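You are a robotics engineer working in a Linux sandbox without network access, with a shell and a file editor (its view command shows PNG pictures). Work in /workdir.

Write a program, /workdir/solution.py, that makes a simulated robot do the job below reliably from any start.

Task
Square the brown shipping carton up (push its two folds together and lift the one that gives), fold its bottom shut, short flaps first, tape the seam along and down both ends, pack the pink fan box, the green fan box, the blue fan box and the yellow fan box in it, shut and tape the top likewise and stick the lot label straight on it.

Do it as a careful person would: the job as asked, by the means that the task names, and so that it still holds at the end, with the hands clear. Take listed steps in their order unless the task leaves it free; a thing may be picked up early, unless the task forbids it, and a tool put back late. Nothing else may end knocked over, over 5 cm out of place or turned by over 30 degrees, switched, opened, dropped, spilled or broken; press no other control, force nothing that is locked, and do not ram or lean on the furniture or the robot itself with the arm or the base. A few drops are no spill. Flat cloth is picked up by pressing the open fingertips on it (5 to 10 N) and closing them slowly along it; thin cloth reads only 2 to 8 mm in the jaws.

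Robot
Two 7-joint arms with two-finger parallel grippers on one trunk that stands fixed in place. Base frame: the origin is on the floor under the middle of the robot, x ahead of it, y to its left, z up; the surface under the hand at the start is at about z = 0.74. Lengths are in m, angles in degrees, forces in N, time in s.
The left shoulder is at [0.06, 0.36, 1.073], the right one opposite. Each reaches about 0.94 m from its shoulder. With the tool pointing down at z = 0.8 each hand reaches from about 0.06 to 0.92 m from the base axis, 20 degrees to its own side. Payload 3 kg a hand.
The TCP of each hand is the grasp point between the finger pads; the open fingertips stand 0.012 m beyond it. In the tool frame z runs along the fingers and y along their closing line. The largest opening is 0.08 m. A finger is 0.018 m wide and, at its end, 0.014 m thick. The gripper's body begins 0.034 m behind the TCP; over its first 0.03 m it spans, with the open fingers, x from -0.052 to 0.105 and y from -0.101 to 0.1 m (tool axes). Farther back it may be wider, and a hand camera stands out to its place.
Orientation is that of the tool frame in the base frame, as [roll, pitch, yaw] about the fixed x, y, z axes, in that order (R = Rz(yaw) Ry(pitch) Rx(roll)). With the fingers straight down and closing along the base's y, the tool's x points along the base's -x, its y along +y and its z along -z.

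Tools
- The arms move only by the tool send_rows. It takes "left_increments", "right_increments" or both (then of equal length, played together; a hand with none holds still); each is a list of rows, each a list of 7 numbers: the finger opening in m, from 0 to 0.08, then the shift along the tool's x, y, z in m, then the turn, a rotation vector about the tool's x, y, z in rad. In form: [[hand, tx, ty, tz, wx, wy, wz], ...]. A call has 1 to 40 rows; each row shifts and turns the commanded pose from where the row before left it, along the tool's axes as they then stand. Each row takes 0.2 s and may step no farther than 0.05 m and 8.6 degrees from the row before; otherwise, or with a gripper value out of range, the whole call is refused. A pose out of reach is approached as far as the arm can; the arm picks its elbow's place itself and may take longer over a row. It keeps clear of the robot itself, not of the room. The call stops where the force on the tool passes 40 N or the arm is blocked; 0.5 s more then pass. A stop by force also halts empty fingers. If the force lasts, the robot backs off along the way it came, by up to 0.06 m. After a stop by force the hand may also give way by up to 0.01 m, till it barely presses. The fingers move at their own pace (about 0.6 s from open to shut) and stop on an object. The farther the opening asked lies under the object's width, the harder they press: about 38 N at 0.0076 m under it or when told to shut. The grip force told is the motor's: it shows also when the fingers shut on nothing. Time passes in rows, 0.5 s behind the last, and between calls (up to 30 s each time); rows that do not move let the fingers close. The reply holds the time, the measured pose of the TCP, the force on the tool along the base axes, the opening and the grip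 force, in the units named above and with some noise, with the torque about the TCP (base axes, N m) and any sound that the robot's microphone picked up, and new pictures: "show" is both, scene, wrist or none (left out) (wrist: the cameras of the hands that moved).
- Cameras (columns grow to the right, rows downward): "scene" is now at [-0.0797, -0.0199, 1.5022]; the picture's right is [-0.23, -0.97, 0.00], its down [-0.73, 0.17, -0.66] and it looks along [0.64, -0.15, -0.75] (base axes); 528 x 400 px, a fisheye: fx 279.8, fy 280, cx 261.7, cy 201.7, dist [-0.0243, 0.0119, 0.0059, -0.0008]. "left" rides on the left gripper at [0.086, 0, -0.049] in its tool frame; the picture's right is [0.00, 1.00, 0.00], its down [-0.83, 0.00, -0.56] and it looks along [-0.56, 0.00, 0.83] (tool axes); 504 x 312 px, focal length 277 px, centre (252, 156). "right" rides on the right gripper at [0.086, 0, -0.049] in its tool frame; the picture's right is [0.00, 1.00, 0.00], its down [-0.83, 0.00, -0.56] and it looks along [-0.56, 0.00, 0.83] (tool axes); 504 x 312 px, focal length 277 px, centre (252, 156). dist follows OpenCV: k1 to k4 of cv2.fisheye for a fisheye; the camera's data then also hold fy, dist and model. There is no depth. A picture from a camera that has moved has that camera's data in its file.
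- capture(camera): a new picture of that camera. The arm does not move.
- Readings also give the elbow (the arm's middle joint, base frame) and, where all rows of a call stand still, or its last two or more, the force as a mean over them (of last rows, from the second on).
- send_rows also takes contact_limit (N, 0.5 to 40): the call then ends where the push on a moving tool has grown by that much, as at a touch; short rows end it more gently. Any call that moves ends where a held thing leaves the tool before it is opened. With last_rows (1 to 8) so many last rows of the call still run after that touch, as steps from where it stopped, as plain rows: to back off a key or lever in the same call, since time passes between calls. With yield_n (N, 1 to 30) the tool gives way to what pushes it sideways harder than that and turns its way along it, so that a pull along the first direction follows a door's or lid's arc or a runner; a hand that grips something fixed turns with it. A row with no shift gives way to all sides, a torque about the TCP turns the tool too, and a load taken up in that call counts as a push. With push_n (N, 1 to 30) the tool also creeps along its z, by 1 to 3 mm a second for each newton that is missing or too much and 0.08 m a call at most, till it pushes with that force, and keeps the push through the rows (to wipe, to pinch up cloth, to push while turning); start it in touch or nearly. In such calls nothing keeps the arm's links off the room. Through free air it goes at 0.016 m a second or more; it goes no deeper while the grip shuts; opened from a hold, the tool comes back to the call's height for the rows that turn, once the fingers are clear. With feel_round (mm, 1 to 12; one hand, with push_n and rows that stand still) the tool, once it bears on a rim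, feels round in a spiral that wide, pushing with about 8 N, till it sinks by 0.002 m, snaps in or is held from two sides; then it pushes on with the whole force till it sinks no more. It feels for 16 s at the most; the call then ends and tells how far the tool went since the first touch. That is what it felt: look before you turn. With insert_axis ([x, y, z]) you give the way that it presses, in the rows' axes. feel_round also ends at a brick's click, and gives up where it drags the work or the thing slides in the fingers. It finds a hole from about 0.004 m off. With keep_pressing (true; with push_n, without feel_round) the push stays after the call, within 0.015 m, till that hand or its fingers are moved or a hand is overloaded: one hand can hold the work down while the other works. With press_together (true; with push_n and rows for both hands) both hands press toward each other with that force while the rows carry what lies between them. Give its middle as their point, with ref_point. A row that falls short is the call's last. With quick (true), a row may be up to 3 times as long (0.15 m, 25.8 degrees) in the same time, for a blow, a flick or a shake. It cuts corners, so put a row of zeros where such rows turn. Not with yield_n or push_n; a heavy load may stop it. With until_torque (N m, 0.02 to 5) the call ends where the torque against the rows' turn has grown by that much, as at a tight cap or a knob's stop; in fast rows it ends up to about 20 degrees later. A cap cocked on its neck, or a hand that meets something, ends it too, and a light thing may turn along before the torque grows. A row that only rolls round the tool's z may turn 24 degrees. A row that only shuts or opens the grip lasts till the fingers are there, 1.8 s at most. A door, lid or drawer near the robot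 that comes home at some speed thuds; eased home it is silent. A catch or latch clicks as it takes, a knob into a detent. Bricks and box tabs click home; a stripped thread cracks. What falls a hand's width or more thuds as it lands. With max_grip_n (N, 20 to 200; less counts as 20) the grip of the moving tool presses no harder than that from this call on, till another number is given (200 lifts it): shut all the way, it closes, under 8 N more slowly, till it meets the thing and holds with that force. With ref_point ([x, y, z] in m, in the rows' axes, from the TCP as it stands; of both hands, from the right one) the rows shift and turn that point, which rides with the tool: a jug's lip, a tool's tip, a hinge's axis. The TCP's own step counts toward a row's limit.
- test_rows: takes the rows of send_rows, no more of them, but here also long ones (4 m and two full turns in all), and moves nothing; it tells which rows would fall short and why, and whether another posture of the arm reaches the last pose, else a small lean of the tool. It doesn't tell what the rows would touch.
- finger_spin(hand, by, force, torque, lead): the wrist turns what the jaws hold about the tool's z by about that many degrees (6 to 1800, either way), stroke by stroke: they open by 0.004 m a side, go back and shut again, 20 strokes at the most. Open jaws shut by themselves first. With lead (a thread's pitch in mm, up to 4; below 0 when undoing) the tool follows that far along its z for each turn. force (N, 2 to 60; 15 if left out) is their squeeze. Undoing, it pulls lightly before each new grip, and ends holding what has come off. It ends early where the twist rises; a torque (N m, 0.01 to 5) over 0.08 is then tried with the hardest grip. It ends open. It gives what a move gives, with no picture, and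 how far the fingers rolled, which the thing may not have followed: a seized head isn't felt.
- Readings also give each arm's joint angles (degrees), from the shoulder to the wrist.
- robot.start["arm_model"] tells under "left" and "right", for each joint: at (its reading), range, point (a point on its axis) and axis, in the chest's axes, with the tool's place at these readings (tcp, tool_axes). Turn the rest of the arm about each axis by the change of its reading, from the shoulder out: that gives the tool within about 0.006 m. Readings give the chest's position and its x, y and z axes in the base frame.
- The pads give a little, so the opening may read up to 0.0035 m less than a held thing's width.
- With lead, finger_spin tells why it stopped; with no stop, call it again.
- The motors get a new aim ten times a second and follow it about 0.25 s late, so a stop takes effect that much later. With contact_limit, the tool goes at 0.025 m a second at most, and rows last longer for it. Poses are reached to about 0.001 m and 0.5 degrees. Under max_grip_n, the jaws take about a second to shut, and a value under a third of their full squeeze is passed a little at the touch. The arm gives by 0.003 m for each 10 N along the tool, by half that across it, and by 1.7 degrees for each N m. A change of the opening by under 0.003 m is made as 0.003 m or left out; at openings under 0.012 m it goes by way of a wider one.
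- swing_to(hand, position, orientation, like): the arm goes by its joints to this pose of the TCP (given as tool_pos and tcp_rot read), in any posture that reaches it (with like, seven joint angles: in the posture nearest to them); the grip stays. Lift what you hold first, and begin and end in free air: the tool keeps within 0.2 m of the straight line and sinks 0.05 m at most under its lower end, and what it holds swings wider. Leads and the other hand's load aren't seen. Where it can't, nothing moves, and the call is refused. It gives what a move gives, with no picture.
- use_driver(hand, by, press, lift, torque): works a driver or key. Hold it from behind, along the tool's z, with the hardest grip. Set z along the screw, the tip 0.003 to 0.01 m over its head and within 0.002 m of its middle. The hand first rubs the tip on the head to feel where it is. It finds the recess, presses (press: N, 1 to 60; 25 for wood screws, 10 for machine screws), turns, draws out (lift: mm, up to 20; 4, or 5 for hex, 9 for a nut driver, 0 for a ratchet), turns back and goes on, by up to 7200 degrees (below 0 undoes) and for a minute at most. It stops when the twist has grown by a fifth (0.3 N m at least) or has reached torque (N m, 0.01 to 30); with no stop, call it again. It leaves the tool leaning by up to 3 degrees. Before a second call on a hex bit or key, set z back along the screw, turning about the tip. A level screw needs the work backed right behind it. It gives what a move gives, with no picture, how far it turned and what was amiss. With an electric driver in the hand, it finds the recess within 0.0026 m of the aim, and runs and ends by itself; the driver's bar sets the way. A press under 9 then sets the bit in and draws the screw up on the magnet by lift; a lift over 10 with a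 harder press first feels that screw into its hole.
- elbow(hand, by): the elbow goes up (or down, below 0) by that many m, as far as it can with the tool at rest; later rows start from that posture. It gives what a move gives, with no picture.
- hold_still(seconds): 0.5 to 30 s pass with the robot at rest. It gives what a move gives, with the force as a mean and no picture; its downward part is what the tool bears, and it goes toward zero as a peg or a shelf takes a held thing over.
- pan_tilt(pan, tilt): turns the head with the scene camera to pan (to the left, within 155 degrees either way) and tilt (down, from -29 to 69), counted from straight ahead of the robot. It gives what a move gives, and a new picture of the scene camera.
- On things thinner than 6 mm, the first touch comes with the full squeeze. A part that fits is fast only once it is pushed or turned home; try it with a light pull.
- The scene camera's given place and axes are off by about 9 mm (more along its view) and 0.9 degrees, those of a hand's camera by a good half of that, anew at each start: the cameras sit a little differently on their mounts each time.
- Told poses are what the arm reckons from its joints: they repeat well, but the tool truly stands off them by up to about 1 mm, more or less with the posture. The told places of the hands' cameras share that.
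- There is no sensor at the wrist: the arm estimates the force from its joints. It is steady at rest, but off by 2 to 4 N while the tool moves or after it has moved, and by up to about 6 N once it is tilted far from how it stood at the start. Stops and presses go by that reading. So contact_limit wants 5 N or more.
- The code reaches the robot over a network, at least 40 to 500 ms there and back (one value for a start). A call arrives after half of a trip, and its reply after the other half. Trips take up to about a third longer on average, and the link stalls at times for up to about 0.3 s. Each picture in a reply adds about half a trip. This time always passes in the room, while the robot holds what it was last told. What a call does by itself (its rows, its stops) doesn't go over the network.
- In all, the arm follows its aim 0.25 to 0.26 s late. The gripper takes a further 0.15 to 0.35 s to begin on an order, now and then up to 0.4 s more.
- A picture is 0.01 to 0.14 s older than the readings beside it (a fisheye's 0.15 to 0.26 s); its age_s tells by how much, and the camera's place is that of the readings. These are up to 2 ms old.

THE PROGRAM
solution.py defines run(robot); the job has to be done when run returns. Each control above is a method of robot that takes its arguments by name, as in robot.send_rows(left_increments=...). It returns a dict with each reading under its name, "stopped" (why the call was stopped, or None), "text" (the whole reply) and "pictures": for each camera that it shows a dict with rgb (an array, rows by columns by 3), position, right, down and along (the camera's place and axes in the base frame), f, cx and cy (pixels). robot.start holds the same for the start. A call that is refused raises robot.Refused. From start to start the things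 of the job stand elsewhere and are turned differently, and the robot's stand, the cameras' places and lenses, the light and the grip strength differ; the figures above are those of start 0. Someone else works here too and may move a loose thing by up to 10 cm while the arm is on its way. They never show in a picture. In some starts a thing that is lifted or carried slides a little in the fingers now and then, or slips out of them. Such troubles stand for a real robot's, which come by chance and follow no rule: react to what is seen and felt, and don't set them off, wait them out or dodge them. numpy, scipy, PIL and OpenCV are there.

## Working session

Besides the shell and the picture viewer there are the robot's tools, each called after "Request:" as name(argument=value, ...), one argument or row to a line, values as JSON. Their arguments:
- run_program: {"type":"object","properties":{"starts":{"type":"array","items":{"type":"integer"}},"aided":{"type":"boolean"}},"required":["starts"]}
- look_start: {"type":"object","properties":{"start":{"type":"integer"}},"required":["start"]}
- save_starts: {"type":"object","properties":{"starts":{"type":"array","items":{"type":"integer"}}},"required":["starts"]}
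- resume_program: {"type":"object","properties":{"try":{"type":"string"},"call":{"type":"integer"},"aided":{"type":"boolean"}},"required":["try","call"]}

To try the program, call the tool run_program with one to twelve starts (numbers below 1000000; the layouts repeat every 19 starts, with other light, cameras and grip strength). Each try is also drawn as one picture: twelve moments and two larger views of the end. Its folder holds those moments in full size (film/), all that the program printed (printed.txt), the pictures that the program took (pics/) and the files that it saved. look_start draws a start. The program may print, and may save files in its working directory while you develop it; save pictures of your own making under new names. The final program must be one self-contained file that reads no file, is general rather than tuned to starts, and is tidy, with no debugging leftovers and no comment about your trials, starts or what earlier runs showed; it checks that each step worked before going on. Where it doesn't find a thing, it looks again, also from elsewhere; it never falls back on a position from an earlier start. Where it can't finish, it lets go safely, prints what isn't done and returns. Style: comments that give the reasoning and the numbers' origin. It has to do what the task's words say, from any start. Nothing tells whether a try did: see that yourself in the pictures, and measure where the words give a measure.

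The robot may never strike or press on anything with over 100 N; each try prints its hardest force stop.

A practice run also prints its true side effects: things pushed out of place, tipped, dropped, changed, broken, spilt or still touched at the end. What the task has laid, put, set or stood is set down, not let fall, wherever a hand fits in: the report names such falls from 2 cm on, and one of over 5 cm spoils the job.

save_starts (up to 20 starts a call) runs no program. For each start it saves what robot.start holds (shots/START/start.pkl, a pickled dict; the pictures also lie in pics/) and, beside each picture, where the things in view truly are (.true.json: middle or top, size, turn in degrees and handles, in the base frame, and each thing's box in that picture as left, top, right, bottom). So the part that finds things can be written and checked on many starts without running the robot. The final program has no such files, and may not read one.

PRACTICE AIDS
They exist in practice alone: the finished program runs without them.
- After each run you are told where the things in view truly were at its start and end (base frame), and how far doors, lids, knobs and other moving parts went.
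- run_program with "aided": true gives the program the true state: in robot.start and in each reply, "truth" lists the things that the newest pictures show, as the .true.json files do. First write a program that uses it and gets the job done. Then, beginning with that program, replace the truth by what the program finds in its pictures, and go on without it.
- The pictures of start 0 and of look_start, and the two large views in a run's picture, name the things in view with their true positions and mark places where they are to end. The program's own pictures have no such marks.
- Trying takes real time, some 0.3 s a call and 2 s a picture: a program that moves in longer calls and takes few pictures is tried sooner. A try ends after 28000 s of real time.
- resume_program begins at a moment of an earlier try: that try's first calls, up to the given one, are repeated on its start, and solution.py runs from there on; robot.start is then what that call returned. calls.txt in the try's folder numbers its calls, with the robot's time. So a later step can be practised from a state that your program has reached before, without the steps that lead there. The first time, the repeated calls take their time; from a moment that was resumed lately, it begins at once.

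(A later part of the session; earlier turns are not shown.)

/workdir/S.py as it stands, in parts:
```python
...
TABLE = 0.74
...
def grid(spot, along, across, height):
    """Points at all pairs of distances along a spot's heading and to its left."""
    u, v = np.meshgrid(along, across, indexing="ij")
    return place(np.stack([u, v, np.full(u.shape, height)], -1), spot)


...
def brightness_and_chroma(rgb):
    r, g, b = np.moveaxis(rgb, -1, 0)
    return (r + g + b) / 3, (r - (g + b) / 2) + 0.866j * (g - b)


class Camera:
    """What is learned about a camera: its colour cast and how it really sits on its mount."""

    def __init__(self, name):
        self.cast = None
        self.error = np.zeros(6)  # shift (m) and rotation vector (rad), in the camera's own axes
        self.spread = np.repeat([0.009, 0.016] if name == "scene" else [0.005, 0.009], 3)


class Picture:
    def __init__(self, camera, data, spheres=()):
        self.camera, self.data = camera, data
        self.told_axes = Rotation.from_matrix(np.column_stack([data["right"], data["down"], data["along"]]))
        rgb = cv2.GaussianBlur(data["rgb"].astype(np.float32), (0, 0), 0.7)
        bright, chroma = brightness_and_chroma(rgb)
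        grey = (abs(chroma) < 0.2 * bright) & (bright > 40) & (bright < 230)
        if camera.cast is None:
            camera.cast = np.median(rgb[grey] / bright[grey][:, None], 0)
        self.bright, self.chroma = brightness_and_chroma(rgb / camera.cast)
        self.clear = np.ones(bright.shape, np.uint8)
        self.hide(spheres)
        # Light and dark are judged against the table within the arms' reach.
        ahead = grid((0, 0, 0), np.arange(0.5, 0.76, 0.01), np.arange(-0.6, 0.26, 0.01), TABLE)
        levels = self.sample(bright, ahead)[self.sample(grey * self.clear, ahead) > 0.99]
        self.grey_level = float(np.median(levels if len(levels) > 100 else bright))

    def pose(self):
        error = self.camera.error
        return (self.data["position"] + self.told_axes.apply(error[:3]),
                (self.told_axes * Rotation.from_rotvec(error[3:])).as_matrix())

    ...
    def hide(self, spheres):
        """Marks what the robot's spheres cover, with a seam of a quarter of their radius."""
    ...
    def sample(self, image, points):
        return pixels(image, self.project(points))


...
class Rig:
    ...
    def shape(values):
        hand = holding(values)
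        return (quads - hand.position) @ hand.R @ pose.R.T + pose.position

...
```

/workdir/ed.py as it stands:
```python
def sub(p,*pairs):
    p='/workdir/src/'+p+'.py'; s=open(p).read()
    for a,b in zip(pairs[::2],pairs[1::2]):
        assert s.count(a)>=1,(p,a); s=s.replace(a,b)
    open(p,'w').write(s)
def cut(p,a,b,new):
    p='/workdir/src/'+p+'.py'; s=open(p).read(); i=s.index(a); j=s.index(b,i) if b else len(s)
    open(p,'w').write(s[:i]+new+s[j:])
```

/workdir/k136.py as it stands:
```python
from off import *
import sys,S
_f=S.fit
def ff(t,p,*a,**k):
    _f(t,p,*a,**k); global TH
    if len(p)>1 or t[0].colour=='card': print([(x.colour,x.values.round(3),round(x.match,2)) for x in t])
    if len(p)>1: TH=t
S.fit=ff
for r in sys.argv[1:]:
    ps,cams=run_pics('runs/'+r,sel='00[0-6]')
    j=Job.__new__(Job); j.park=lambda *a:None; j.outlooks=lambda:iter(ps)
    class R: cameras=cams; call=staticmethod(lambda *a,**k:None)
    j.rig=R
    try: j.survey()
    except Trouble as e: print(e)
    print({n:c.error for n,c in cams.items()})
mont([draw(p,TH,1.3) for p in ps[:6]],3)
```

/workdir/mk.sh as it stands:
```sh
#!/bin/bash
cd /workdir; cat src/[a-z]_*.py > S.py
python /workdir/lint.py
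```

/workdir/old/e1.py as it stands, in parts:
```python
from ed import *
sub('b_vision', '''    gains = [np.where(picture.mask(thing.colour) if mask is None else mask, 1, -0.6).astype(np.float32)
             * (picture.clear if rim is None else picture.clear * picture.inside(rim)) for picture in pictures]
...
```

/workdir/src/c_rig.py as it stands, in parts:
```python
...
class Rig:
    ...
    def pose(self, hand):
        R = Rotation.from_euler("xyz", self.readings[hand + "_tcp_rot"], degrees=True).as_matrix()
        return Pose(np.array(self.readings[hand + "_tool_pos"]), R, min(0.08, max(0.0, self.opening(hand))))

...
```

```bash
cd /workdir && cat > e200.py <<'E'
from ed import *
cut('b_vision','''        bright, chroma = brightness_and_chroma(rgb)
        grey = (abs''','''    def pose(self):
        error''','''        self.clear = np.ones(rgb.shape[:2], np.uint8)
        self.hide(spheres)
        # Colours, light and dark are judged against the table within the arms' reach.
        ahead = grid((0, 0, 0), np.arange(0.5, 0.76, 0.01), np.arange(-0.6, 0.26, 0.01), TABLE)
        if camera.cast is None:  # the least brown quarter of it is bare, and tells which other pixels are grey
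            tints = rgb / (rgb.mean(-1, keepdims=True) + 1e-3)
            seen = np.dstack([self.sample(tints[..., i], ahead) for i in range(3)])[self.sample(self.clear, ahead) > 0.99]
            bare = seen[np.argsort(seen[:, 0] - seen[:, 2])[:len(seen) // 4]]
            camera.cast = np.median(tints[is_grey(rgb / np.median(bare, 0))], 0)
        self.bright, self.chroma = brightness_and_chroma(rgb / camera.cast)
        levels = self.sample(self.bright, ahead)[self.sample(is_grey(rgb / camera.cast) * self.clear, ahead) > 0.99]
        self.grey_level = float(np.median(levels if len(levels) > 100 else self.bright))

''')
sub('b_vision','''class Camera:''','''def is_grey(rgb):
    bright, chroma = brightness_and_chroma(rgb)
    return (abs(chroma) < 0.2 * bright) & (bright > 40) & (bright < 230)


class Camera:''')
E
python e200.py && ./mk.sh && python k136.py 142_start161 141_start161 2>&1 | cut -c1-420 | grep -v "^\[('card', array([^)]*), [0-9.]*)\]$"
```

```text
[('card', array([ 0.595, -0.22 , 89.783]), 0.97), ('gun', array([ 0.639, -0.562,  9.962]), 0.9), ('white', array([ 0.745,  0.08 , -0.469]), 0.99), ('pink', array([0.56 , 0.066, 0.039]), 0.93), ('green', array([0.56 , 0.144, 1.862]), 0.81), ('blue', array([ 0.565,  0.296, 58.425]), 0.93), ('yellow', array([ 0.693,  0.222, 56.348]), 0.87)]
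[('card', array([ 0.595, -0.22 , 89.776]), 0.97), ('gun', array([ 0.639, -0.562,  9.966]), 0.9), ('white', array([ 0.745,  0.08 , -0.461]), 0.99), ('pink', array([0.56 , 0.066, 0.058]), 0.93), ('green', array([0.56 , 0.144, 1.861]), 0.81), ('blue', array([ 0.565,  0.296, 58.435]), 0.93), ('yellow', array([ 0.693,  0.222, 56.352]), 0.87)]
{'scene': array([-0.0008, -0.0114,  0.0003, -0.0075,  0.0037,  0.0076]), 'left': array([-0.0013,  0.0002, -0.0042,  0.0059, -0.0018,  0.0091]), 'right': array([0.0054, 0.0046, 0.0049, 0.0042, 0.0008, 0.0012])}
[('card', array([ 0.595, -0.22 , 89.758]), 0.97), ('gun', array([ 0.638, -0.562, 10.   ]), 0.9), ('white', array([ 0.746,  0.08 , -0.443]), 0.99), ('pink', array([0.56 , 0.066, 0.031]), 0.93), ('green', array([0.561, 0.144, 1.932]), 0.81), ('blue', array([ 0.565,  0.296, 58.461]), 0.92), ('yellow', array([ 0.694,  0.222, 56.308]), 0.87)]
[('card', array([ 0.595, -0.22 , 89.763]), 0.98), ('gun', array([ 0.638, -0.562,  9.987]), 0.91), ('white', array([ 0.745,  0.08 , -0.44 ]), 0.99), ('pink', array([0.56 , 0.066, 0.039]), 0.93), ('green', array([0.561, 0.144, 1.929]), 0.81), ('blue', array([ 0.565,  0.296, 58.464]), 0.92), ('yellow', array([ 0.694,  0.222, 56.327]), 0.87)]
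{'scene': array([-0.0013, -0.0112,  0.0005, -0.0072,  0.0041,  0.0078]), 'left': array([-0.0006, -0.    , -0.0042,  0.0055, -0.0033,  0.009 ]), 'right': array([0.0053, 0.0049, 0.005 , 0.0042, 0.0007, 0.0018])}
```

```bash
cd /workdir && sed -n 540,800p src/g_job.py
```

```text
        keys = [(angle,) for angle in range(0, 61, 10)] + [(angle, 0.047) for angle in (66, 75, 86)]
        rig.move(left=self.long_flap_path(1, *keys), step=0.008)
        self.release_long_flaps()

    # ------------------------------------------------------------ tape

    def sight_gun(self):
        """Brings the open fingers over the gun's handle, looking on the way down, and tells if the gun has stayed put."""
        rig = self.rig
        self.fly(right=pivoting(self.gun, NOMINAL_HOLD, 0).opened(0.05).raised(0.92))
        for z, look in ((0.92, self.refit), (0.815, self.still_there)):
            spot = self.gun
            pose = pivoting(spot, NOMINAL_HOLD, 0).opened(0.05)
            rig.move(right=[pose.raised(rig.aim["right"].position[2]), pose.raised(z)])
            gun = lying("gun", GUN + Z * GUN_Z, spot)
            seen = look(gun, "right", "scene")
            self.gun = (gun if seen else self.locate("the tape gun", find_gun)).spot
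            if not seen or apart(self.gun, spot) > 0.012:
                return False
        return True

    def grip_handle(self, pose):
        """Shuts the fingers loosely on the gun's handle, which is 0.022 wide, and tells if they have it."""
        self.rig.move(right=[pose.opened(0.05).moved(-back * pose.R[:, 2]) for back in (0.04, 0)], step=0.005, contact_limit=10)
        return 0.016 < self.rig.grip("right", 0, 20) < 0.028

    def take_gun(self, way):
        """Lets the gun swing nose down in the loose jaws along a way, grips it hard and tells if it has it."""
        rig = self.rig
        with contextlib.suppress(Touched, Dropped):
            if self.grip_handle(way[0]):
                self.gun_out, self.hold, self.put_back = True, NOMINAL_HOLD, self.withdraw_gun
                rig.move(right=way[1:], step=0.012)
                if rig.grip("right", 0) > 0.016:
                    rig.move(right=rig.aim["right"].moved(Z * 0.05), step=0.015)
                    return True
        self.put_back = None
        rig.grip("right", 0.05)
        return False

    def pick_gun(self):
        """Takes the gun from its place. It fails once the gun has slipped out."""
        self.park("right")
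        for _ in range(5):
            if not self.sight_gun():
                continue
            if not self.gun_out and apart(self.gun, self.gun_home) > 0.04:  # someone has given it a new place
                self.gun_home = self.gun
            if self.take_gun([pivoting(self.gun, NOMINAL_HOLD, pitch) for pitch in np.linspace(0, NOMINAL_HOLD[0], 16)]):
                return
            if self.gun_out:
                raise Dropped("the tape gun has slipped out")
        raise Trouble("the tape gun could not be picked up")

    def tow_gun(self, gun):
        way = plan_towing(gun, self.gun_home, self.table, self.blocks_around("gun"))
        self.fly(right=way[0].opened(0.05).moved(-0.08 * way[0].R[:, 2]), wrist=-40)  # as the last joint stands at its place
        with contextlib.suppress(Touched, Dropped, FellShort):
            if self.grip_handle(way[0]):
                self.rig.move(right=way, step=0.008, turn=3)
        self.rig.grip("right", 0.05)

    def lift_gun(self, gun):
        way = plan_righting(gun, self.table, self.blocks_around("gun"))
        self.fly(right=way[0].opened(0.05).moved(-0.08 * way[0].R[:, 2]))
        if self.take_gun(way):
            if (gun.carrying(ROLLER) - axes(self.carton)[0]) @ heading(self.carton[2]) > -HALF_LENGTH - 0.06:
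                self.rise("right", to=GUN_CLEAR_Z)
            self.measure_hold()  # a gun that lay upside down does not swing all the way round
            self.return_gun()

    def shove_gun(self, gun):
        hand = "left" if gun.position[1] > self.carton[1] else "right"
        self.shove(*plan_gun_shove(hand, gun, self.gun_home, self.table, self.blocks_around("gun")))

    def move_carton_from(self, gun):
        spot, tilt = plan_making_way(gun, self.gun_home, self.carton, self.stance, self.table, self.fixed_blocks("gun"))
        passed = [rims(made_up(self.stance, self.carton + (spot - self.carton) * share).quads()) for share in (0.5, 1)]
        self.clear_away(*passed, *carrying_uses(spot, self.stance, tilt))
        self.carry_carton(spot, tilt)

    def move_boxes_from(self, gun):
        near = rims(gun.carrying(GUN)) + [0, 0, 0, 0.09]
        for colour in [colour for colour, spot in self.boxes.items() if gap(near, [box_block(spot)]) < 0]:
            with contextlib.suppress(NoRoom):
                return self.move_box(colour, near)
        raise NoRoom("no box by the tape gun can be moved")

    def fetch_gun(self, gun):
        """One step towards a fallen gun lying at its place: the first remedy that there is room for."""
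        remedies = [self.tow_gun, self.lift_gun] if gun.R[2, 2] > 0 else [self.lift_gun, self.tow_gun]
        remedies += [self.shove_gun, self.move_carton_from] if on_edge(gun) else [self.move_carton_from, self.shove_gun]
        for remedy in (*remedies, self.move_boxes_from):
            with contextlib.suppress(NoRoom):
                return remedy(gun)
        raise Trouble("there is no room for the fingers at the tape gun")

    def recover_gun(self):
        """Gets a gun that has slipped out back to its place, and the right way up."""
        def look(views):
            return without_tape(list(self.outlooks(views)), self.carton, LEVELS[self.stance][2])

        for _ in range(8):
            self.locate_boxes()
            pictures = look(VIEWS)
            part = find_gun_part(pictures, self.table)
            pictures += look({"left": (part, (70, -10, -90))} if part[1] > self.carton[1] else {"right": (part, (-70, 10, 90))})
            gun = find_fallen_gun(pictures, find_gun_part(pictures, self.table))
            self.gun = np.append(gun.position[:2], bearing(gun.R[:, 0]))
            self.gun_out = gun.R[2, 2] < cosd(15) or apart(self.gun, self.gun_home) > 0.03
            if self.gun_out:
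                self.fetch_gun(gun)
            if not self.gun_out:
                return
        raise Trouble("the tape gun could not be brought back")

    def measure_hold(self):
        """The gun may have slid in the jaws, so the left camera sees how it sits."""
        rig, (left, right) = self.rig, showing(self.work).values()
        self.carry("right", right, over=GUN_CLEAR_Z)
        self.fly(left=[watching(1, self.carton), within_reach("left", left)])
        gun, pictures = carried("gun", GUN, rig.pose("right"), gun_holding, self.hold, (6, 0.006, 0.004)), [rig.picture("left")]
        rig.move(left=watching(1, self.carton))
        search(gun, pictures, [(self.hold[0] + turn, *self.hold[1:]) for turn in range(-20, 41, 5)], (3, 0.006, 0))
        fit([gun], pictures, (0.008, 0.005, 0.003))
        if not found(gun, 0.3):  # the tape and the roller are left out of its shape, and hide part of it from here
            raise Trouble("the tape gun does not sit in the hand as it should")
        self.hold = gun.values

    def return_gun(self):
        """Stands the gun on its nose at its place, lets it swing down flat in the loose jaws and sees how it lies."""
        rig, hold = self.rig, self.hold
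        upright = pivoting(self.gun_home, hold, hold[0])
        self.carry("right", upright.moved(Z * 0.035), over=GUN_CLEAR_Z)
        with contextlib.suppress(Touched):  # a gun that has drooped meets the table sooner
            rig.move(right=upright.moved(Z * 0.002), step=0.004, contact_limit=10)
        rig.grip("right", 0, 20)
        sooner = max(0, rig.aim["right"].position[2] - upright.position[2] - 0.002)
        way = [pivoting(self.gun_home, hold, hold[0] * share).moved(Z * sooner * share) for share in np.linspace(1, 0, 16)[1:]]
        with contextlib.suppress(Trouble):  # a gun that jams is let go as it stands, and then found lying
            rig.move(right=way, step=0.012, loose=True)
        rig.grip("right", 0.05)
        self.put_back = None
        self.rise("right", to=0.92)
        gun = lying("gun", GUN + Z * GUN_Z, self.gun_home)
        self.gun_out = not (self.refit(gun, "right", "scene") and apart(gun.spot, self.gun_home) < 0.03)
        self.gun = gun.spot
        self.rise("right")

    def withdraw_gun(self):
        """From anywhere: the gun goes home high up once the left hand is out of the way."""
        if self.rig.opening("right") > 0.016:
            self.rig.grip("right", 0)
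            self.rise("right", to=GUN_CLEAR_Z)
            if self.rig.aim["left"].position[2] < 1.05:
                with contextlib.suppress(Trouble):
                    self.release_carton(0.08)  # flaps without tape spring up by 0.06
            self.return_gun()

    def follow_carton(self, *cameras):
        """The empty carton sways or slides under the hands, and the tape takes only within 0.012 of the seam."""
        carton = lying("card", SHUT_CARTON + Z * LEVELS[self.stance][2], self.carton)
        pictures = [self.rig.picture(name) for name in cameras]
        search(carton, pictures, [carton.values], (0.008, 0.008, 4))
        fit([carton], pictures, (0.01, 0.005, 0.003))
        if not found(carton, 0.35) or apart(carton.spot, self.carton) > 0.045:  # the gun hides much of it
            raise Trouble("the carton is not where it was")
        self.carton = carton.spot

    def hold_carton(self, along):
        """The left hand presses the long flaps down with about 19 N.

        It first swings into a posture whose wrist bulges away from the gun. A swing sags, so that is done beside the carton,
        and far enough from the shoulder: an upper arm that passes through the upright winds its joints up.
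        """
        holder = partial(holding, self.carton, self.stance, along)
        beside = holding(shifted(self.carton, 0, 0.13), self.stance, min(along, -0.04), 47, 0.025)
        self.fly(left=[beside, holder(47, 0.025)], over=TABLE, wrist=-175)
        self.rig.move(left=[*map(holder, (47, 54, 62, 70, 80, 90)), holder(90, -0.012)], step=0.004, turn=2)
        if self.rig.pose("left").position[2] > holder(90, 0.004).position[2]:
            raise Trouble("the long flaps do not lie flat")

    def release_carton(self, height=0.02):
        """Straight towards the robot at first, which keeps the hand's camera 0.02 from the gun."""
        lifted = self.rig.aim["left"].raised(LEVELS[self.stance][2] + 0.015 + height)
        self.rig.move(left=[lifted, lifted.moved(Z * 0.005 - axes(self.carton)[2] * 0.13)], step=0.02)
        self.glide(left=standing_by(self.carton, self.stance), step=0.02)

    def start_strip(self, turn):
        """While the left hand holds the flaps and the carton, the roller climbs an end and comes down on the seam.

        The climb works the handle out of the jaws by up to 0.015, so the roller is lowered till tape is heard coming off.
        """
        rig, hold = self.rig, self.hold
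        self.follow_carton(*HANDS)
        spot = shifted(self.carton, 0, 0, turn)
        rig.move(right=[rolling(spot, self.stance, hold, *key) for key in ((0.18, 0, -78), (0.17, -0.05, -83))], step=0.008)
        rig.move(right=up_the_end(spot, self.stance, hold, rig.readings["right_finger_force"]), step=0.003, turn=2)
        for slide in np.arange(0.017, -0.008, -0.003):
            self.hold = hold - np.array([0, slide, 0])
            rig.move(right=rolling(spot, self.stance, self.hold, 0.11, ON_SEAM, STEEP, 4), step=0.004)
            if "rip" in rig.readings["heard"]:
                return self.release_carton()
        self.hold = hold
        raise Trouble("the tape does not stick")

    def tape_from_left(self):
        """Up the left end and along the seam; lifting the gun then tears the tape on its blade."""
        rig = self.rig
        rig.move(right=gun_approach(self.work, self.carton, self.stance, self.hold), step=0.03)
        rig.lift_elbow("right")
        self.hold_carton(-0.075)
        self.start_strip(0)
        self.follow_carton("right")
        gun, way = partial(rolling, self.carton, self.stance, self.hold), np.linspace((0.105, STEEP), (-0.115, -55), 10)
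        rig.move(right=[gun(along, ON_SEAM, pitch, 5.8) for along, pitch in way], step=0.008)
        rig.move(right=gun(-0.17, 0.08, -55), step=0.008)
        self.flaps = SHUT

    def tape_from_right(self):
        """Up the right end and lapped over the first strip."""
        rig, turning = self.rig, gun_turning(self.work, self.hold)
        beside = rolling(shifted(self.carton, 0, 0, 180), self.stance, self.hold, 0.18, 0, -80)
        rig.move(right=turning, step=0.02)
        self.hold_carton(0.06)
        rig.move(right=beside, step=0.02)
        rig.lift_elbow("right")
        self.start_strip(180)
        gun = partial(rolling, shifted(self.carton, 0, 0, 180), self.stance, self.hold)
        rig.move(right=[gun(0.105, ON_SEAM, STEEP, 5.8), gun(0.08, ON_SEAM, STEEP, 5.8), gun(0.085, 0.1, STEEP)], step=0.008)
        rig.move(right=[gun(0.19, 0.06, -80), *turning[::-1]], step=0.02)

    def tape(self):
        """Tapes till nothing is bare. The tape should run 0.06 down the ends; if after five goes it does not, 0.04 will do."""
        for leg in (0.06,) * 5 + (0.04,) * 3:
            if self.gun_out:
                self.recover_gun()
                self.measure()
            bare = bare_parts(self.carton, LEVELS[self.stance][2], leg, self.pictures)
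            if not bare and not self.gun_out:
                return
            self.fetch()
            self.pick_gun()
            self.measure_hold()
            for strip, needed in ((self.tape_from_left, bare - {"right end"}), (self.tape_from_right, "right end" in bare)):
                if not needed:
                    continue
                if self.hold[1] < -0.139 or not 75 < self.hold[0] < 95:  # the handle, which ends at -0.152, has worked loose
                    break
                self.confirm()
                self.fly(left=standing_by(self.carton, self.stance))
                strip()
                self.measure_hold()
            self.return_gun()
            self.measure()
        raise Trouble("the tape does not stick")

    # ------------------------------------------------------------ packing

    def packed(self):
        """The colours that the left hand sees inside the carton, from above it."""
```

```bash
cd /workdir && sed -n 1,100p src/f_plan.py; sed -n 230,257p src/f_plan.py; sed -n 286,318p src/f_plan.py; sed -n 350,443p src/f_plan.py; sed -n 184,306p src/e_poses.py
```

```text
# ---------------------------------------------------------------- planning where to work
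# A `block` (spot, low corner, high corner) is something to keep clear of. A trial gives a score: 1 or more is at ease,
# 0 or less is impossible.

ROOM, MARGIN = 0.012, 8  # distance from things and from a joint's limit that count as at ease
STRAY = 0.025  # a carton that is farther than this from the work spot is carried back


def feeder_blocks(label):
    return [(label, (-0.028, -0.062, TABLE), (0.087, 0.062, LABEL_Z)), (label, (*-LABEL_HALF, 0.808), (*LABEL_HALF, LABEL_Z))]


def leaflet_blocks(leaflet):
    return [(leaflet, (0.026 * i, -0.21, TABLE), (0.2, 0.21, TABLE + 0.053 * (i + 1))) for i in range(5)]


def gun_blocks(gun):
    return [(gun, (-0.153, -0.028, TABLE), (0, -0.004, 0.785)), (gun, (-0.02, -0.045, TABLE), (0.092, 0.066, 0.798)),
            (gun, (0.06, -0.064, TABLE), (0.156, 0.02, 0.798))]


def fallen_gun_block(gun):
    return gun, (-0.153, -0.066, TABLE), (0.156, 0.066, 0.85)


def table_block(table):
    return table, (0, -TABLE_WIDTH, 0.7), (1, 0, TABLE - 0.002)


def box_block(box):
    return box, (*-BOX_HALF[:2], TABLE), (*BOX_HALF[:2], TABLE + 2 * BOX_HALF[2])


def carton_block(spot, stance, top=None):
    if stance is None:
        return spot, (-FLAT_HALF_LENGTH, -FLAT_HALF_WIDTH, TABLE), (FLAT_HALF_LENGTH, FLAT_HALF_WIDTH, TABLE + 0.013)
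    half_width = HALF_WALL + FLAP if stance.on_wall else HALF_WIDTH
    top = top or stance.height + (HALF_WIDTH if stance.on_wall else HALF_WALL + FLAP)
    return spot, (-HALF_LENGTH, -half_width, TABLE), (HALF_LENGTH, half_width, top)


def gap(spheres, blocks):
    least = 1.0
    for spot, low, high in blocks:
        local = (spheres[:, :3] - [spot[0], spot[1], 0]) @ rot(Z, spot[2])
        beyond = np.maximum(low - local, local - high)
        least = min(least, (np.linalg.norm(np.maximum(beyond, 0), axis=1) + np.minimum(beyond.max(1), 0) - spheres[:, 3]).min())
    return least


def rims(quads):
    """Points along the edges of quads, as spheres without size."""
    points = quads[:, :, None] + (np.roll(quads, -1, 1) - quads)[:, :, None] * np.arange(8)[:, None] / 8
    return np.pad(points.reshape(-1, 3), ((0, 0), (0, 1)))


def filled(use):
    """The spheres that a use of space fills, and the ease of reaching it. A use is (hand, pose) or spheres."""
    if isinstance(use, np.ndarray):
        return use, 1
    hand, pose = use
    joints, margin = posture(hand, pose.position, pose.R)
    spheres = hand_spheres(pose.position, pose.R, 0.08 if pose.opening is None else pose.opening)
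    # With the hand's back nearer than 0.29 to the shoulder's axis, the elbow folds to its limit on the way down.
    ease = min(margin / MARGIN, (math.dist(pose.carrying(-TOOL_LENGTH * Z)[:2], SHOULDER[hand][:2]) - 0.28) / 0.02)
    return spheres if joints is None else np.concatenate([spheres, arm_spheres(hand, joints)]), ease


def trials(uses, blocks, room=ROOM):
    for use in uses:
        spheres, ease = filled(use)
        yield min(ease, gap(spheres, blocks) / room)


class NoRoom(Trouble):
    """No candidate passes its trials."""


def best_of(candidates, tried, what, least=0.0):
    """The first candidate that is at ease in all its trials, or else the one whose worst trial is best."""
    best, best_score = None, least
    for candidate in candidates:
        score = 1
        for trial in tried(candidate):
            score = min(score, trial)
            if score <= best_score:
                break
        else:
            best, best_score = candidate, score
            if score == 1:
                break
    if best is None:
        raise NoRoom(f"there is no room for {what}")
    return best


def depth_on(table, point):
    """How far a point lies inside the table's front and side edges."""
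    return best_of([flat, *spots] if 65 <= flat[2] <= 100 else spots, tried, "squaring the carton")


def carrying_uses(spot, stance, tilt):
    for (hand, side), (lift, half) in itertools.product(SIDE.items(), ((0, 0.145), (0, CLASPED), (0.1, 0.16))):
        yield hand, at_end(side, axes(spot, carrying_height(stance) + lift)[0], spot[2], 0, half, tilt)


def carrying_trials(start, goal, stance, tilt, blocks):
    if tilt > CARRYING_TILTS[0] and abs((goal - start) @ axes(start)[2]) > 0.005:
        yield 0.2  # without friction the carton follows only along its seam
    for share in (1, 0, 0.5, 0.25, 0.75):
        spot = start + (goal - start) * share
        yield gap(rims(made_up(stance, spot).quads()), blocks) / ROOM if share else 1
        yield from trials(carrying_uses(spot, stance, tilt), blocks)


def plan_tilt(start, goal, stance, blocks):
    return best_of(CARRYING_TILTS, partial(carrying_trials, start, goal, stance, blocks=blocks), "the hands at the carton", least=-math.inf)


def carrying_spots(carton, table):
    """Where the carton might be set aside, the nearest first."""
    spots = spots_near(carton, table, np.arange(0.105, 0.24, 0.02), np.arange(-0.44, 0.2, 0.02), [carton[2], carton[2] - 15], 0)
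    spots += [shifted(carton, along) for along in np.arange(-0.31, 0.32, 0.02)]
    return sorted(spots, key=lambda spot: np.linalg.norm((spot - carton) * [1, 1, 0.005]))




def plan_shove(hand, thing, pushes, outcome, gap_to_it, blocks):
    """For a thing that the fingers cannot get round: their pose beside it, and their way that pushes it to a better place.

    A push is a point of the thing, in the base frame, and the thing's frame afterwards; `outcome` has the trials of that.
    """
    def beside(point, shift):
        """The hand comes down 0.008 from the thing, with both fingers abreast or, where it is narrow, one behind the other."""
        for lean, yaw in itertools.product((0, 20, -20, 40, -40), (0, 180, 90, -90)):
            pose = tip_at(point, down(bearing(shift) + yaw, lean), 0.0 if yaw % 180 else 0.024, EDGE * np.sign(lean))
            while min(gap_to_it(hand_spheres(*pose.moved(Z * up))) for up in (0, 0.04)) < 0.008:
                pose = pose.moved(-0.004 * unit(shift))
            yield pose, shift + 0.01 * unit(shift)

    def tried(candidate):
        pose, shift, score = candidate
        yield score
        yield from trials([(hand, pose.moved(way)) for way in (0, Z * 0.05, shift / 2, shift)], blocks, 0.008)

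    scored = [(min(1, *outcome(moved)), point, moved.carrying((point - thing.position) @ thing.R) - point) for point, moved in pushes]
    candidates = ((*shove, score) for score, point, shift in sorted(scored, key=lambda push: -push[0]) if score > 0
                  for shove in beside(point, shift * (1, 1, 0)))
    return hand, *best_of(candidates, tried, "the fingers")[:2]


def passing(quads, thing, moved, blocks):
    """The trials of a pushed thing's way. One that lies against something may stay that near to it."""
    gaps = [gap(rims(between(thing, moved, share).carrying(quads)), blocks) for share in np.linspace(0, 1, 7)]
    return [(later - min(0.008, gaps[0])) / 0.004 + 2 for later in gaps[1:]]


def plan_box_shove(spot, table, blocks):


def handle_uses(way):
    """The right hand comes at the gun's handle and takes it along a way."""
    first = way[0].opened(0.05)
    return [("right", pose) for pose in (first, first.moved(-0.08 * first.R[:, 2]), *way[3::3])]


def handle_trials(way, table, blocks):
    yield -way[0].R[2, 2] / cosd(45)
    yield from trials(handle_uses(way), [*blocks, table_block(table)], 0.008)


def rightings(gun):
    """The ways to stand a fallen gun on its nose, the most upright grip first."""
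    return sorted((righting(gun, pitch) for pitch in range(0, 171, 10)), key=lambda way: way[0].R[2, 2])


def plan_righting(gun, table, blocks):
    return best_of(rightings(gun), partial(handle_trials, table=table, blocks=blocks), "standing the tape gun up", least=0.8)


def on_edge(gun):
    return abs(gun.R[2, 2]) < 0.5


TOWING_LEANS = (0, -15, 15, -30, 30)


def plan_towing(gun, home, table, blocks):
    """The hand's way that drags a gun lying flat to its place: straight, or to one side first."""
    def way(via, lean):
        return [towing(between(a, b, share), lean) for a, b in ((gun, via), (via, goal)) for share in np.linspace(0, 1, 8)]

    def tried(candidate):
        via = candidate[0]
        yield float(abs(gun.R[2, 2]) > cosd(15))
        yield (depth_on(table, via.carrying(ROLL)) - 0.03) / 0.04
        yield from passing(GUN, gun, via, blocks) + passing(GUN, via, goal, blocks)
        yield from handle_trials(way(*candidate), table, blocks)

    goal = Pose(axes(home, gun.position[2])[0], rot(Z, home[2] - bearing(gun.R[:, 0])) @ gun.R, 0.0)
    vias = [between(gun, goal, 0.5)] + [gun.moved(heading(angle) * aside) for aside in (0.08, 0.16) for angle in range(0, 360, 30)]
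    return way(*best_of(itertools.product(vias, TOWING_LEANS), tried, "dragging the tape gun", least=0.8))


def gap_to_gun(spheres, gun):
    """For a gun that lies any way up."""
    return gap(np.column_stack([(spheres[:, :3] - gun.position) @ gun.R + Z * GUN_Z, spheres[:, 3]]), gun_blocks((0, 0, 0)))


def plan_making_way(gun, home, carton, stance, table, blocks):
    """Where to carry the carton to get at a gun that has fallen beside it, and the hands' tilt that clears the gun."""
    uses = [rims(gun.carrying(GUN)) + [0, 0, 0, 0.08]] if on_edge(gun) else handle_uses(plan_towing(gun, home, table, blocks))
    if min(trials(uses, [carton_block(carton, stance)], 0.025)) >= 1:
        raise NoRoom("the carton is not in the way")

    def tried_tilt(tilt):
        return [min(ease, gap_to_gun(spheres, gun) / 0.01) for spheres, ease in map(filled, carrying_uses(carton, stance, tilt))]

    def tried(spot):
        yield (depth_on(table, spot) - 0.089) / 0.02
        yield from trials(uses, [carton_block(spot, stance)], 0.025)
        yield from carrying_trials(carton, spot, stance, tilt, blocks)

    tilt = best_of(CARRYING_TILTS, tried_tilt, "the hands at the carton", least=0.3)
    spots = [spot for spot in carrying_spots(carton, table) if -0.08 < spot[1] - carton[1] < 0.28 and spot[2] == carton[2]]
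    return best_of(spots, tried, "the carton", least=0.3), tilt


def plan_gun_shove(hand, gun, home, table, blocks):
    """A gun on edge is pushed over at the top of its roll; a lying one is pushed at the roll, or turned at the handle.

    Where no push makes it ready to be picked up, one that brings it nearer to how it lay at first will do.
    """
    roll, ends = gun.carrying(ROLL), np.array([ROLL, (-0.09, -0.016, 0)])

    def astray(gun):
        return np.linalg.norm(gun.carrying(ends) - place(ends + Z * GUN_Z, home), axis=1).sum() + 0.4 * on_edge(gun)

    def outcome(moved):
        yield from passing(GUN, gun, moved, blocks)
        yield (depth_on(table, moved.carrying(ROLL)) - 0.03) / 0.04
        ways = rightings(moved)[:5] if hand == "left" else [[towing(moved, lean)] for lean in TOWING_LEANS]
        ready = any(min(handle_trials(way, table, blocks)) >= 1 for way in ways)
        yield 1 if ready else min(0.9, 1.5 * (astray(gun) - astray(moved)))

    if on_edge(gun):  # towards its side plate, it lands the right way up
        pushes = [(roll + Z * 0.038, turned_about(gun, roll - Z * 0.054 + heading(angle) * 0.027, rot(heading(angle + 90), 90)))
                  for angle in bearing(gun.R[:, 2]) + np.array([180, 0])]
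    else:
        pushes = [(roll - Z * 0.01, gun.moved(heading(angle) * way)) for way in (0.07, 0.11, 0.16) for angle in range(0, 360, 20)]
        pushes += [(gun.carrying(ends[1]) - Z * 0.01, turned_about(gun, roll, rot(Z, angle))) for angle in (25, -25, 50, -50, 75, -75)]
    return plan_shove(hand, gun, pushes, outcome, partial(gap_to_gun, gun=gun), [*blocks, table_block(table)])
    return tip_at(point, frame(leaning(away, 28), away), 0.08, -EDGE)


# The jaws hold the gun's handle; a `hold` is the gun's pitch in them and the TCP's x and z in the gun's frame.
NOMINAL_HOLD = (85, -0.1255, 0)  # the handle's tail then just swings past the palm
NOSE, ROLLER, ROLLER_RADIUS = np.array([0.1535, -0.017, -0.029]), np.array([0.1415, -0.0505, 0]), 0.012
# The tape sticks under 4 N, but the handle pries the jaws open at 0.032 N m per N of grip. Going up an end, the gun's
# weight helps, the more the farther it leans over the carton; going down, it would hinder. So each end gets a strip that
# starts low on it. CLIMB has the roller's depths, the leans at which the gun's side plate clears the edge, and shares of
# the angle by which the hand turns against the gun. That keeps growing, as pried jaws press only while they open.
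CLIMB = (0.051, 11.5, 0.3), (0.051, 11.5, 0.6), (0.042, 14.3, 0.85), (0.035, 16.8, 0.92), (0.025, 20, 0.97), (0.008, 21, 1)
STEEP = -70  # the gun's pitch at the corner
ON_SEAM = ROLLER_RADIUS - 0.004  # the flaps give by about this much


def gun_holding(hold):
    return Pose(np.array([hold[1], -0.017, hold[2]]), rot(Y, -hold[0]) @ down(0), 0.0)


def pivoting(spot, hold, pitch):
    """The hand on the handle while the gun, nose on the table, is pitched up and turns in the loose jaws.

    Part of the turn comes from leaning the hand, which saves reach; but the more the gun then leans, the more it droops.
    It stands no steeper than 71 degrees, or it would jam instead of swinging down.
    """
    def hand(pitch, share):
        lean, lever = max(0, pitch - 15) * share, gun_holding(hold).position - NOSE
        return Pose(place(rot(Y, pitch - lean) @ lever + NOSE + Z * GUN_Z, spot), down(spot[2], lean), 0.0)

    shares = max(0.2, (hold[0] - 71) / (hold[0] - 15)) + np.arange(0, 0.35, 0.05)
    return hand(pitch, next((s for s in shares if posture("right", *hand(hold[0], s).moved(Z * 0.06)[:2])[1] >= 4), shares[-1]))


def rolling(spot, stance, hold, along, height, pitch, push=0):
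    """The gun's roller at a place by the seam, pressing down with `push`. At a pitch of 0 its nose points along e."""
    middle, e, f = axes(spot, LEVELS[stance][2] + height)
    gun, hand = rot(f, pitch) @ np.column_stack([e, Z, f]), gun_holding(hold)
    lever = gun @ (ROLLER - hand.position)
    # Measured give in m per N: the arm's and the card's, and the wrist's across the long lever of the gun.
    soft = np.cross(f, unit(lever))
    return Pose(middle + e * along - lever - push * (0.0007 * Z + 0.0029 * soft * soft[2]), gun @ hand.R, 0.0)


def towing(gun, lean):
    """The hand on the handle of a gun that lies flat, either side up."""
    return Pose(gun.carrying(gun_holding(NOMINAL_HOLD).position), down(bearing(gun.R[:, 0]), lean), 0.0).raised(GUN_Z)


def righting(gun, pitch):
    """The hand's way from a fallen gun's handle, gripped at a pitch, till the gun stands on its nose, leaning to the shoulder."""
    def nose_height(R):
        return -NOSE[2] * abs(R[2, 2]) + ROLLER_RADIUS * math.hypot(*R[2, :2])

    start, way = Pose(gun.carrying(ROLLER), gun.R, 0.0), []
    leaning_back = rot(heading(bearing(SHOULDER["right"] - start.position) + 90), 15)
    upright = start._replace(R=leaning_back @ rot(Z, bearing(gun.R[:, 1]) - 90) @ rot(Y, 90))
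    for share in np.linspace(0, 1, 16):
        R, hand = between(start, upright, share).R, gun_holding((pitch + (NOMINAL_HOLD[0] - pitch) * share, *NOMINAL_HOLD[1:]))
        position = start.position + Z * (nose_height(R) - nose_height(gun.R)) + R @ (hand.position - ROLLER)
        way.append(Pose(np.maximum(position, (0, -1, TABLE + 0.022)), R @ hand.R, 0.0))
    return way


def waiting(work):
    """Where the gun's nose hangs between strips: low over the open table beyond the right end.

    Should it fall, that is well in from the table's edge and still within reach.
    """
    return np.array([min(work[0] + 0.16, 0.69), work[1] - 0.29, 35])


def showing(work):
    """The left camera looks along the waiting gun's plate, which then hides nothing."""
    nose = waiting(work)
    return {"left": gaze(axes(shifted(nose, -0.055), 0.92)[0], nose[2] - 90, 0.38, 29),
            "right": pivoting(shifted(nose, *-NOSE[:2]), NOMINAL_HOLD, NOMINAL_HOLD[0]).moved(Z * 0.05)}


def hanging(work, hold, turn, pitch, lean_share, z=0.8):
    """The gun at its waiting place, turned from the seam's heading and leaning towards its side plate.

    Steeper than 69 degrees it would topple towards its roll. Pitch and lean are chosen for it to topple along the table.
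    The lean stays a share of that in `showing`, or the gun would droop in the jaws after it was measured.
    """
    roller, facing = np.append(waiting(work)[:2], z), work[2] + turn
    pose = rolling((*roller[:2], facing), UPRIGHT, hold, 0, z - LEVELS[UPRIGHT][2], pitch)
    return within_reach("right", turned_about(pose, roller, rot(heading(facing), lean_share * (hold[0] - 104))))


def gun_approach(work, spot, stance, hold):
    """From the waiting place, over the raised flaps, to beside the left end; it ends beyond the seam, to let the left hand in."""
    def over(*key, beyond=0.0):
        return rolling(spot, stance, hold, *key).moved(beyond * axes(spot)[2])

    return [hanging(work, hold, 0, -62, -0.3), hanging(work, hold, 0, -60, -0.15, LEVELS[stance][2] + 0.06),
            within_reach("right", over(-0.15, 0.08, -55, beyond=0.04)), over(0, 0.08, -55), over(0.17, 0.075, -60),
            over(0.19, 0.01, -72, beyond=0.07)]


def gun_turning(work, hold):
    """The waiting gun turns to face the right end, the way that the wrist's last joint allows."""
    return [hanging(work, hold, *key) for key in ((90, -73, 0.55), (135, -80, 0.55), (180, -85, 0.3))]


def up_the_end(spot, stance, hold, grip):
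    """The roller's way up the end at the spot's head, which gives by 0.003, and over the seam.

    4 N take 3 degrees of the wrist's give, and a grip of 21 N has to be pried by 17 degrees more. At the top the push is
    eased and the roller lifted, since pried jaws would leave it behind the edge.
    """
    gun, most = partial(rolling, spot, stance, hold), np.interp(grip, (21, 25, 36), (22, 16, 9))
    path = []
    for depth, lean, share in (*CLIMB, (*CLIMB[-1][:2], 0)):
        pose = gun(HALF_LENGTH + ROLLER_RADIUS - 0.003, -depth, lean - 90)
        path.append(pose._replace(R=rot(axes(spot)[2], -most * share) @ pose.R))
    return [*path, gun(0.137, 0.012, STEEP), gun(0.128, 0.026, STEEP), gun(0.11, 0.026, STEEP)]


# A `grip` on a fan box: camera at its tail (0) or head (180), TCP beyond its middle, lean, TCP's height.
PACKING_GRIPS = [(flip, 0.018, 0, 0.771) for flip in (0, 180)]
OTHER_GRIPS = [(flip, offset, lean, z) for lean in (0, 12, -12, 24, -24) for z in (0.771, 0.776)
               for offset in (0.016, -0.016, 0.034, -0.034) for flip in (0, 180)]
```

```bash
cd /workdir && cat fuzz.py; cat x81.py; for s in 173 170; do grep -h "FALLEN\|MAKEWAY\|SHOVE\|TOW\|TROUBLE\|work \[" runs/142_start$s/log.txt | cut -c1-330 | tail -8; done
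```

```text
"""recovery fuzz: fuzz.py n zone"""
from dry import *
import dry
W=pickle.load(open('works2.pkl','rb'))
class G(Fake):
    def outlooks(s,views=None): return []
    def shove(s,h,pose,sh):
        Job.shove(s,h,pose,sh); thing,moved=S.LAST
        if sys._getframe(1).f_code.co_name=='shove_gun': s.g=moved.raised(GUN_Z); s.out.append(f'shove{h[0]}>{moved.position[:2].round(2)}{bearing(moved.R[:,0]):.0f}')
        else: s.boxes[s.c]=np.append(moved.position[:2],bearing(moved.R[:,0])); s.out.append('boxshove')
    def tow_gun(s,g): Job.tow_gun(s,g); s.out.append('tow'); s.g=Pose(axes(s.gun_home,GUN_Z)[0],rot(Z,s.gun_home[2]-bearing(g.R[:,0]))@g.R,0.0)
    def lift_gun(s,g): Job.lift_gun(s,g); s.out.append('lift')
    def return_gun(s): Job.return_gun(s); s.gun_out=False
def one(a):
    i,zone=a; k=i%19; j=G(k,i,0); r=j.r; j.work=W[k][0]; top=r.random()<0.4
    j.stance=UPRIGHT if top else BOTTOM_UP; j.flaps=FOLDED if r.random()<0.5 else SHUT; j.carton=j.work+[*r.uniform(-.01,.01,2),0]
    if top: j.boxes={}
    else: j.boxes=dict(W[k][1])
    j.out=[]; j.gun_out=True; m,e,f=axes(j.work)
    for _ in range(1000):
        kind=r.choice(['up','down','edge','edge2'],p=[.25,.3,.3,.15]); yaw=r.uniform(-100,130) if zone<0 else r.uniform(-150,-20)
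        p=m+e*zone*r.uniform(0.13,0.48 if zone<0 else 0.38)+f*r.uniform(-0.1,0.17)
        R=rot(Z,yaw)@{'up':np.eye(3),'down':rot(X,180),'edge':rot(Y,-21)@rot(X,-90),'edge2':rot(Y,-10)@rot(X,90)}[kind]
        g=Pose(p,R,0.0); g=g.moved(Z*((0.794 if 'edge' in kind else 0.769)-g.carrying(ROLL)[2]))
        if depth_on(j.table,g.carrying(ROLL))>0.04 and gap(rims(g.carrying(GUN)),j.blocks_around('gun'))>0: break
    j.g=g; j.out.append(f'{kind} {g.position[:2].round(2)} {yaw:.0f} top={top}')
    S.find_gun_part=lambda *a: j.g.position; S.find_fallen_gun=lambda *a: j.g; t=time.time()
    try: j.recover_gun()
    except Trouble as e: j.out.append(f'TROUBLE {e}')
    return i,j.out,{w:v for w,v in j.rig.rec.items() if v[0]<0},time.time()-t
if __name__=='__main__':
    from multiprocessing import Pool
    n=0; C=collections.Counter(); T=0
    with Pool(2) as pool:
        for i,out,bad,t in pool.imap(one,[(i,int(sys.argv[2])) for i in range(int(sys.argv[1]))]):
            tr='TROUBLE' in out[-1]; n+=tr; C[' '.join(o[:4] for o in out[1:3])]+=1; T=max(T,t)
            if tr or bad or len(out)>5: print(i,*out,*[w[0] for w in bad],flush=True)
    print('bad',n,C.most_common(12),'max time',T)
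_left = [None]
@_wrap(Rig, 'call')
def _(orig, self, control, **k):
    rows = k.get('right_increments')
    if _left[0] is not None and rows:
        if len(rows) >= _left[0]:
            n = _left[0]; _left[0] = None
            k = dict(right_increments=rows[:n] + [[0.05, *r[1:]] for r in rows[n:n + 3]] + [[0.05, 0, 0, 0, 0, 0, 0]] * 2)
            orig(self, control, **k); self.aim['right'] = self.pose('right').opened(0.05)
            raise Dropped('dropped on purpose')
        _left[0] -= len(rows)
    return orig(self, control, **k)
def exp(job):
    rig = job.rig
    for i, (name, step) in enumerate(job.steps()[:5]):
        LOG('STEP', i, name)
        try: job.attempt(step)
        except Trouble as t: LOG('TROUBLE', t); print('TROUBLE in', name); return
    pickle.dump((0, (5, {k: tuple(v) if isinstance(v, Stance) else v for k, v in job.__dict__.items() if k not in ("rig", "pictures", "put_back")})), open('state5.pkl', 'wb'))
    r = np.random.default_rng(int(abs(job.label[0]) * 1e6))
    for n in range(NDROP):
        kind = r.choice(['approach', 'approach', 'retreat', 'retreat', 'show']); LOG('DROP', n, kind, rig.readings['clock'], 'work', job.work)
        try:
            job.fetch(); job.pick_gun()
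            if kind == 'show':
                _left[0] = int(r.integers(1, 8)); job.carry('right', showing(job.work)['right'], over=GUN_CLEAR_Z)
            else:
                job.measure_hold(); job.fly(left=standing_by(job.carton, job.stance))
                if kind == 'approach':
                    _left[0] = int(r.integers(1, 30)); rig.move(right=gun_approach(job.work, job.carton, job.stance, job.hold), step=0.03)
                else:
                    turning = gun_turning(job.work, job.hold); gun = partial(rolling, shifted(job.carton, 0, 0, 180), job.stance, job.hold)
                    rig.move(right=[*turning, gun(0.19, 0.06, -80), gun(0.085, 0.1, STEEP)], step=0.03)
                    _left[0] = int(r.integers(1, 30)); rig.move(right=[gun(0.19, 0.06, -80), *turning[::-1]], step=0.02)
            _left[0] = 1; rig.grip('right', 0)
        except Trouble as t:
            _left[0] = None
            if 'purpose' in str(t): job.put_back = None
            job.let_go()
        def rec():
            job.measure()
            if job.gun_out: job.recover_gun(); job.measure()
        try: job.attempt(rec)
        except Trouble as t: LOG('TROUBLE', t); print('TROUBLE at drop', n, t); return
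        LOG('BACK', job.gun_out, job.gun, job.gun_home, job.carton)
    print('all drops done')
NDROP = 6
FALLEN ['p133_scene'] [ 0.547 -0.391  0.786] handle [ 0.463 -0.364  0.757] z [ 0.31  0.95 -0.  ] | true [0.544, -0.389, 0.784] [[0.458, -0.36, 0.754]] -18.0 90
MAKEWAY (array([ 0.5755, -0.1026, 98.9976]), 45)
FALLEN ['p150_scene'] [ 0.547 -0.39   0.787] handle [ 0.463 -0.363  0.759] z [ 0.31  0.95 -0.  ] | true [0.544, -0.389, 0.784] [[0.458, -0.36, 0.754]] -18.0 90
MAKEWAY (array([  0.576 ,  -0.1113, 100.3986]), 45)
FALLEN ['p167_scene'] [ 0.547 -0.39   0.787] handle [ 0.463 -0.363  0.758] z [ 0.31  0.95 -0.  ] | true [0.544, -0.389, 0.784] [[0.458, -0.36, 0.754]] -18.0 90
FALLEN ['p185_scene'] [ 0.547 -0.39   0.787] handle [ 0.463 -0.363  0.758] z [ 0.31  0.95 -0.  ] | true [0.544, -0.389, 0.784] [[0.458, -0.36, 0.754]] -18.0 90
FALLEN ['p203_scene'] [ 0.547 -0.391  0.788] handle [ 0.463 -0.364  0.759] z [ 0.31  0.95 -0.  ] | true [0.544, -0.389, 0.784] [[0.458, -0.36, 0.754]] -18.0 90
TROUBLE there is no room for the fingers at the tape gun
DROP 1 show 715.9 work [ 0.5994 -0.16   85.    ]
FALLEN ['p103_scene'] [ 0.692 -0.553  0.769] handle [ 0.61  -0.597  0.77 ] z [-0.01  0.04  1.  ] | true [0.69, -0.551, 0.769] [[0.606, -0.597, 0.769]] 18.0 0
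DROP 2 show 829.7 work [ 0.5994 -0.16   85.    ]
FALLEN ['p125_scene'] [ 0.522 -0.439  0.784] handle [ 0.437 -0.43   0.746] z [ 0.1   0.99 -0.  ] | true [0.52, -0.44, 0.781] [[0.434, -0.429, 0.743]] -7.0 90
FALLEN ['p143_scene'] [ 0.522 -0.439  0.784] handle [ 0.437 -0.43   0.746] z [ 0.1   0.99 -0.  ] | true [0.52, -0.44, 0.781] [[0.434, -0.429, 0.743]] -7.0 90
FALLEN ['p161_scene'] [ 0.522 -0.439  0.784] handle [ 0.437 -0.43   0.746] z [ 0.1   0.99 -0.  ] | true [0.52, -0.44, 0.781] [[0.434, -0.429, 0.743]] -7.0 90
FALLEN ['p179_scene'] [ 0.522 -0.439  0.784] handle [ 0.437 -0.43   0.746] z [ 0.1   0.99 -0.  ] | true [0.52, -0.44, 0.781] [[0.434, -0.429, 0.743]] -7.0 90
TROUBLE there is no room for the fingers at the tape gun
```

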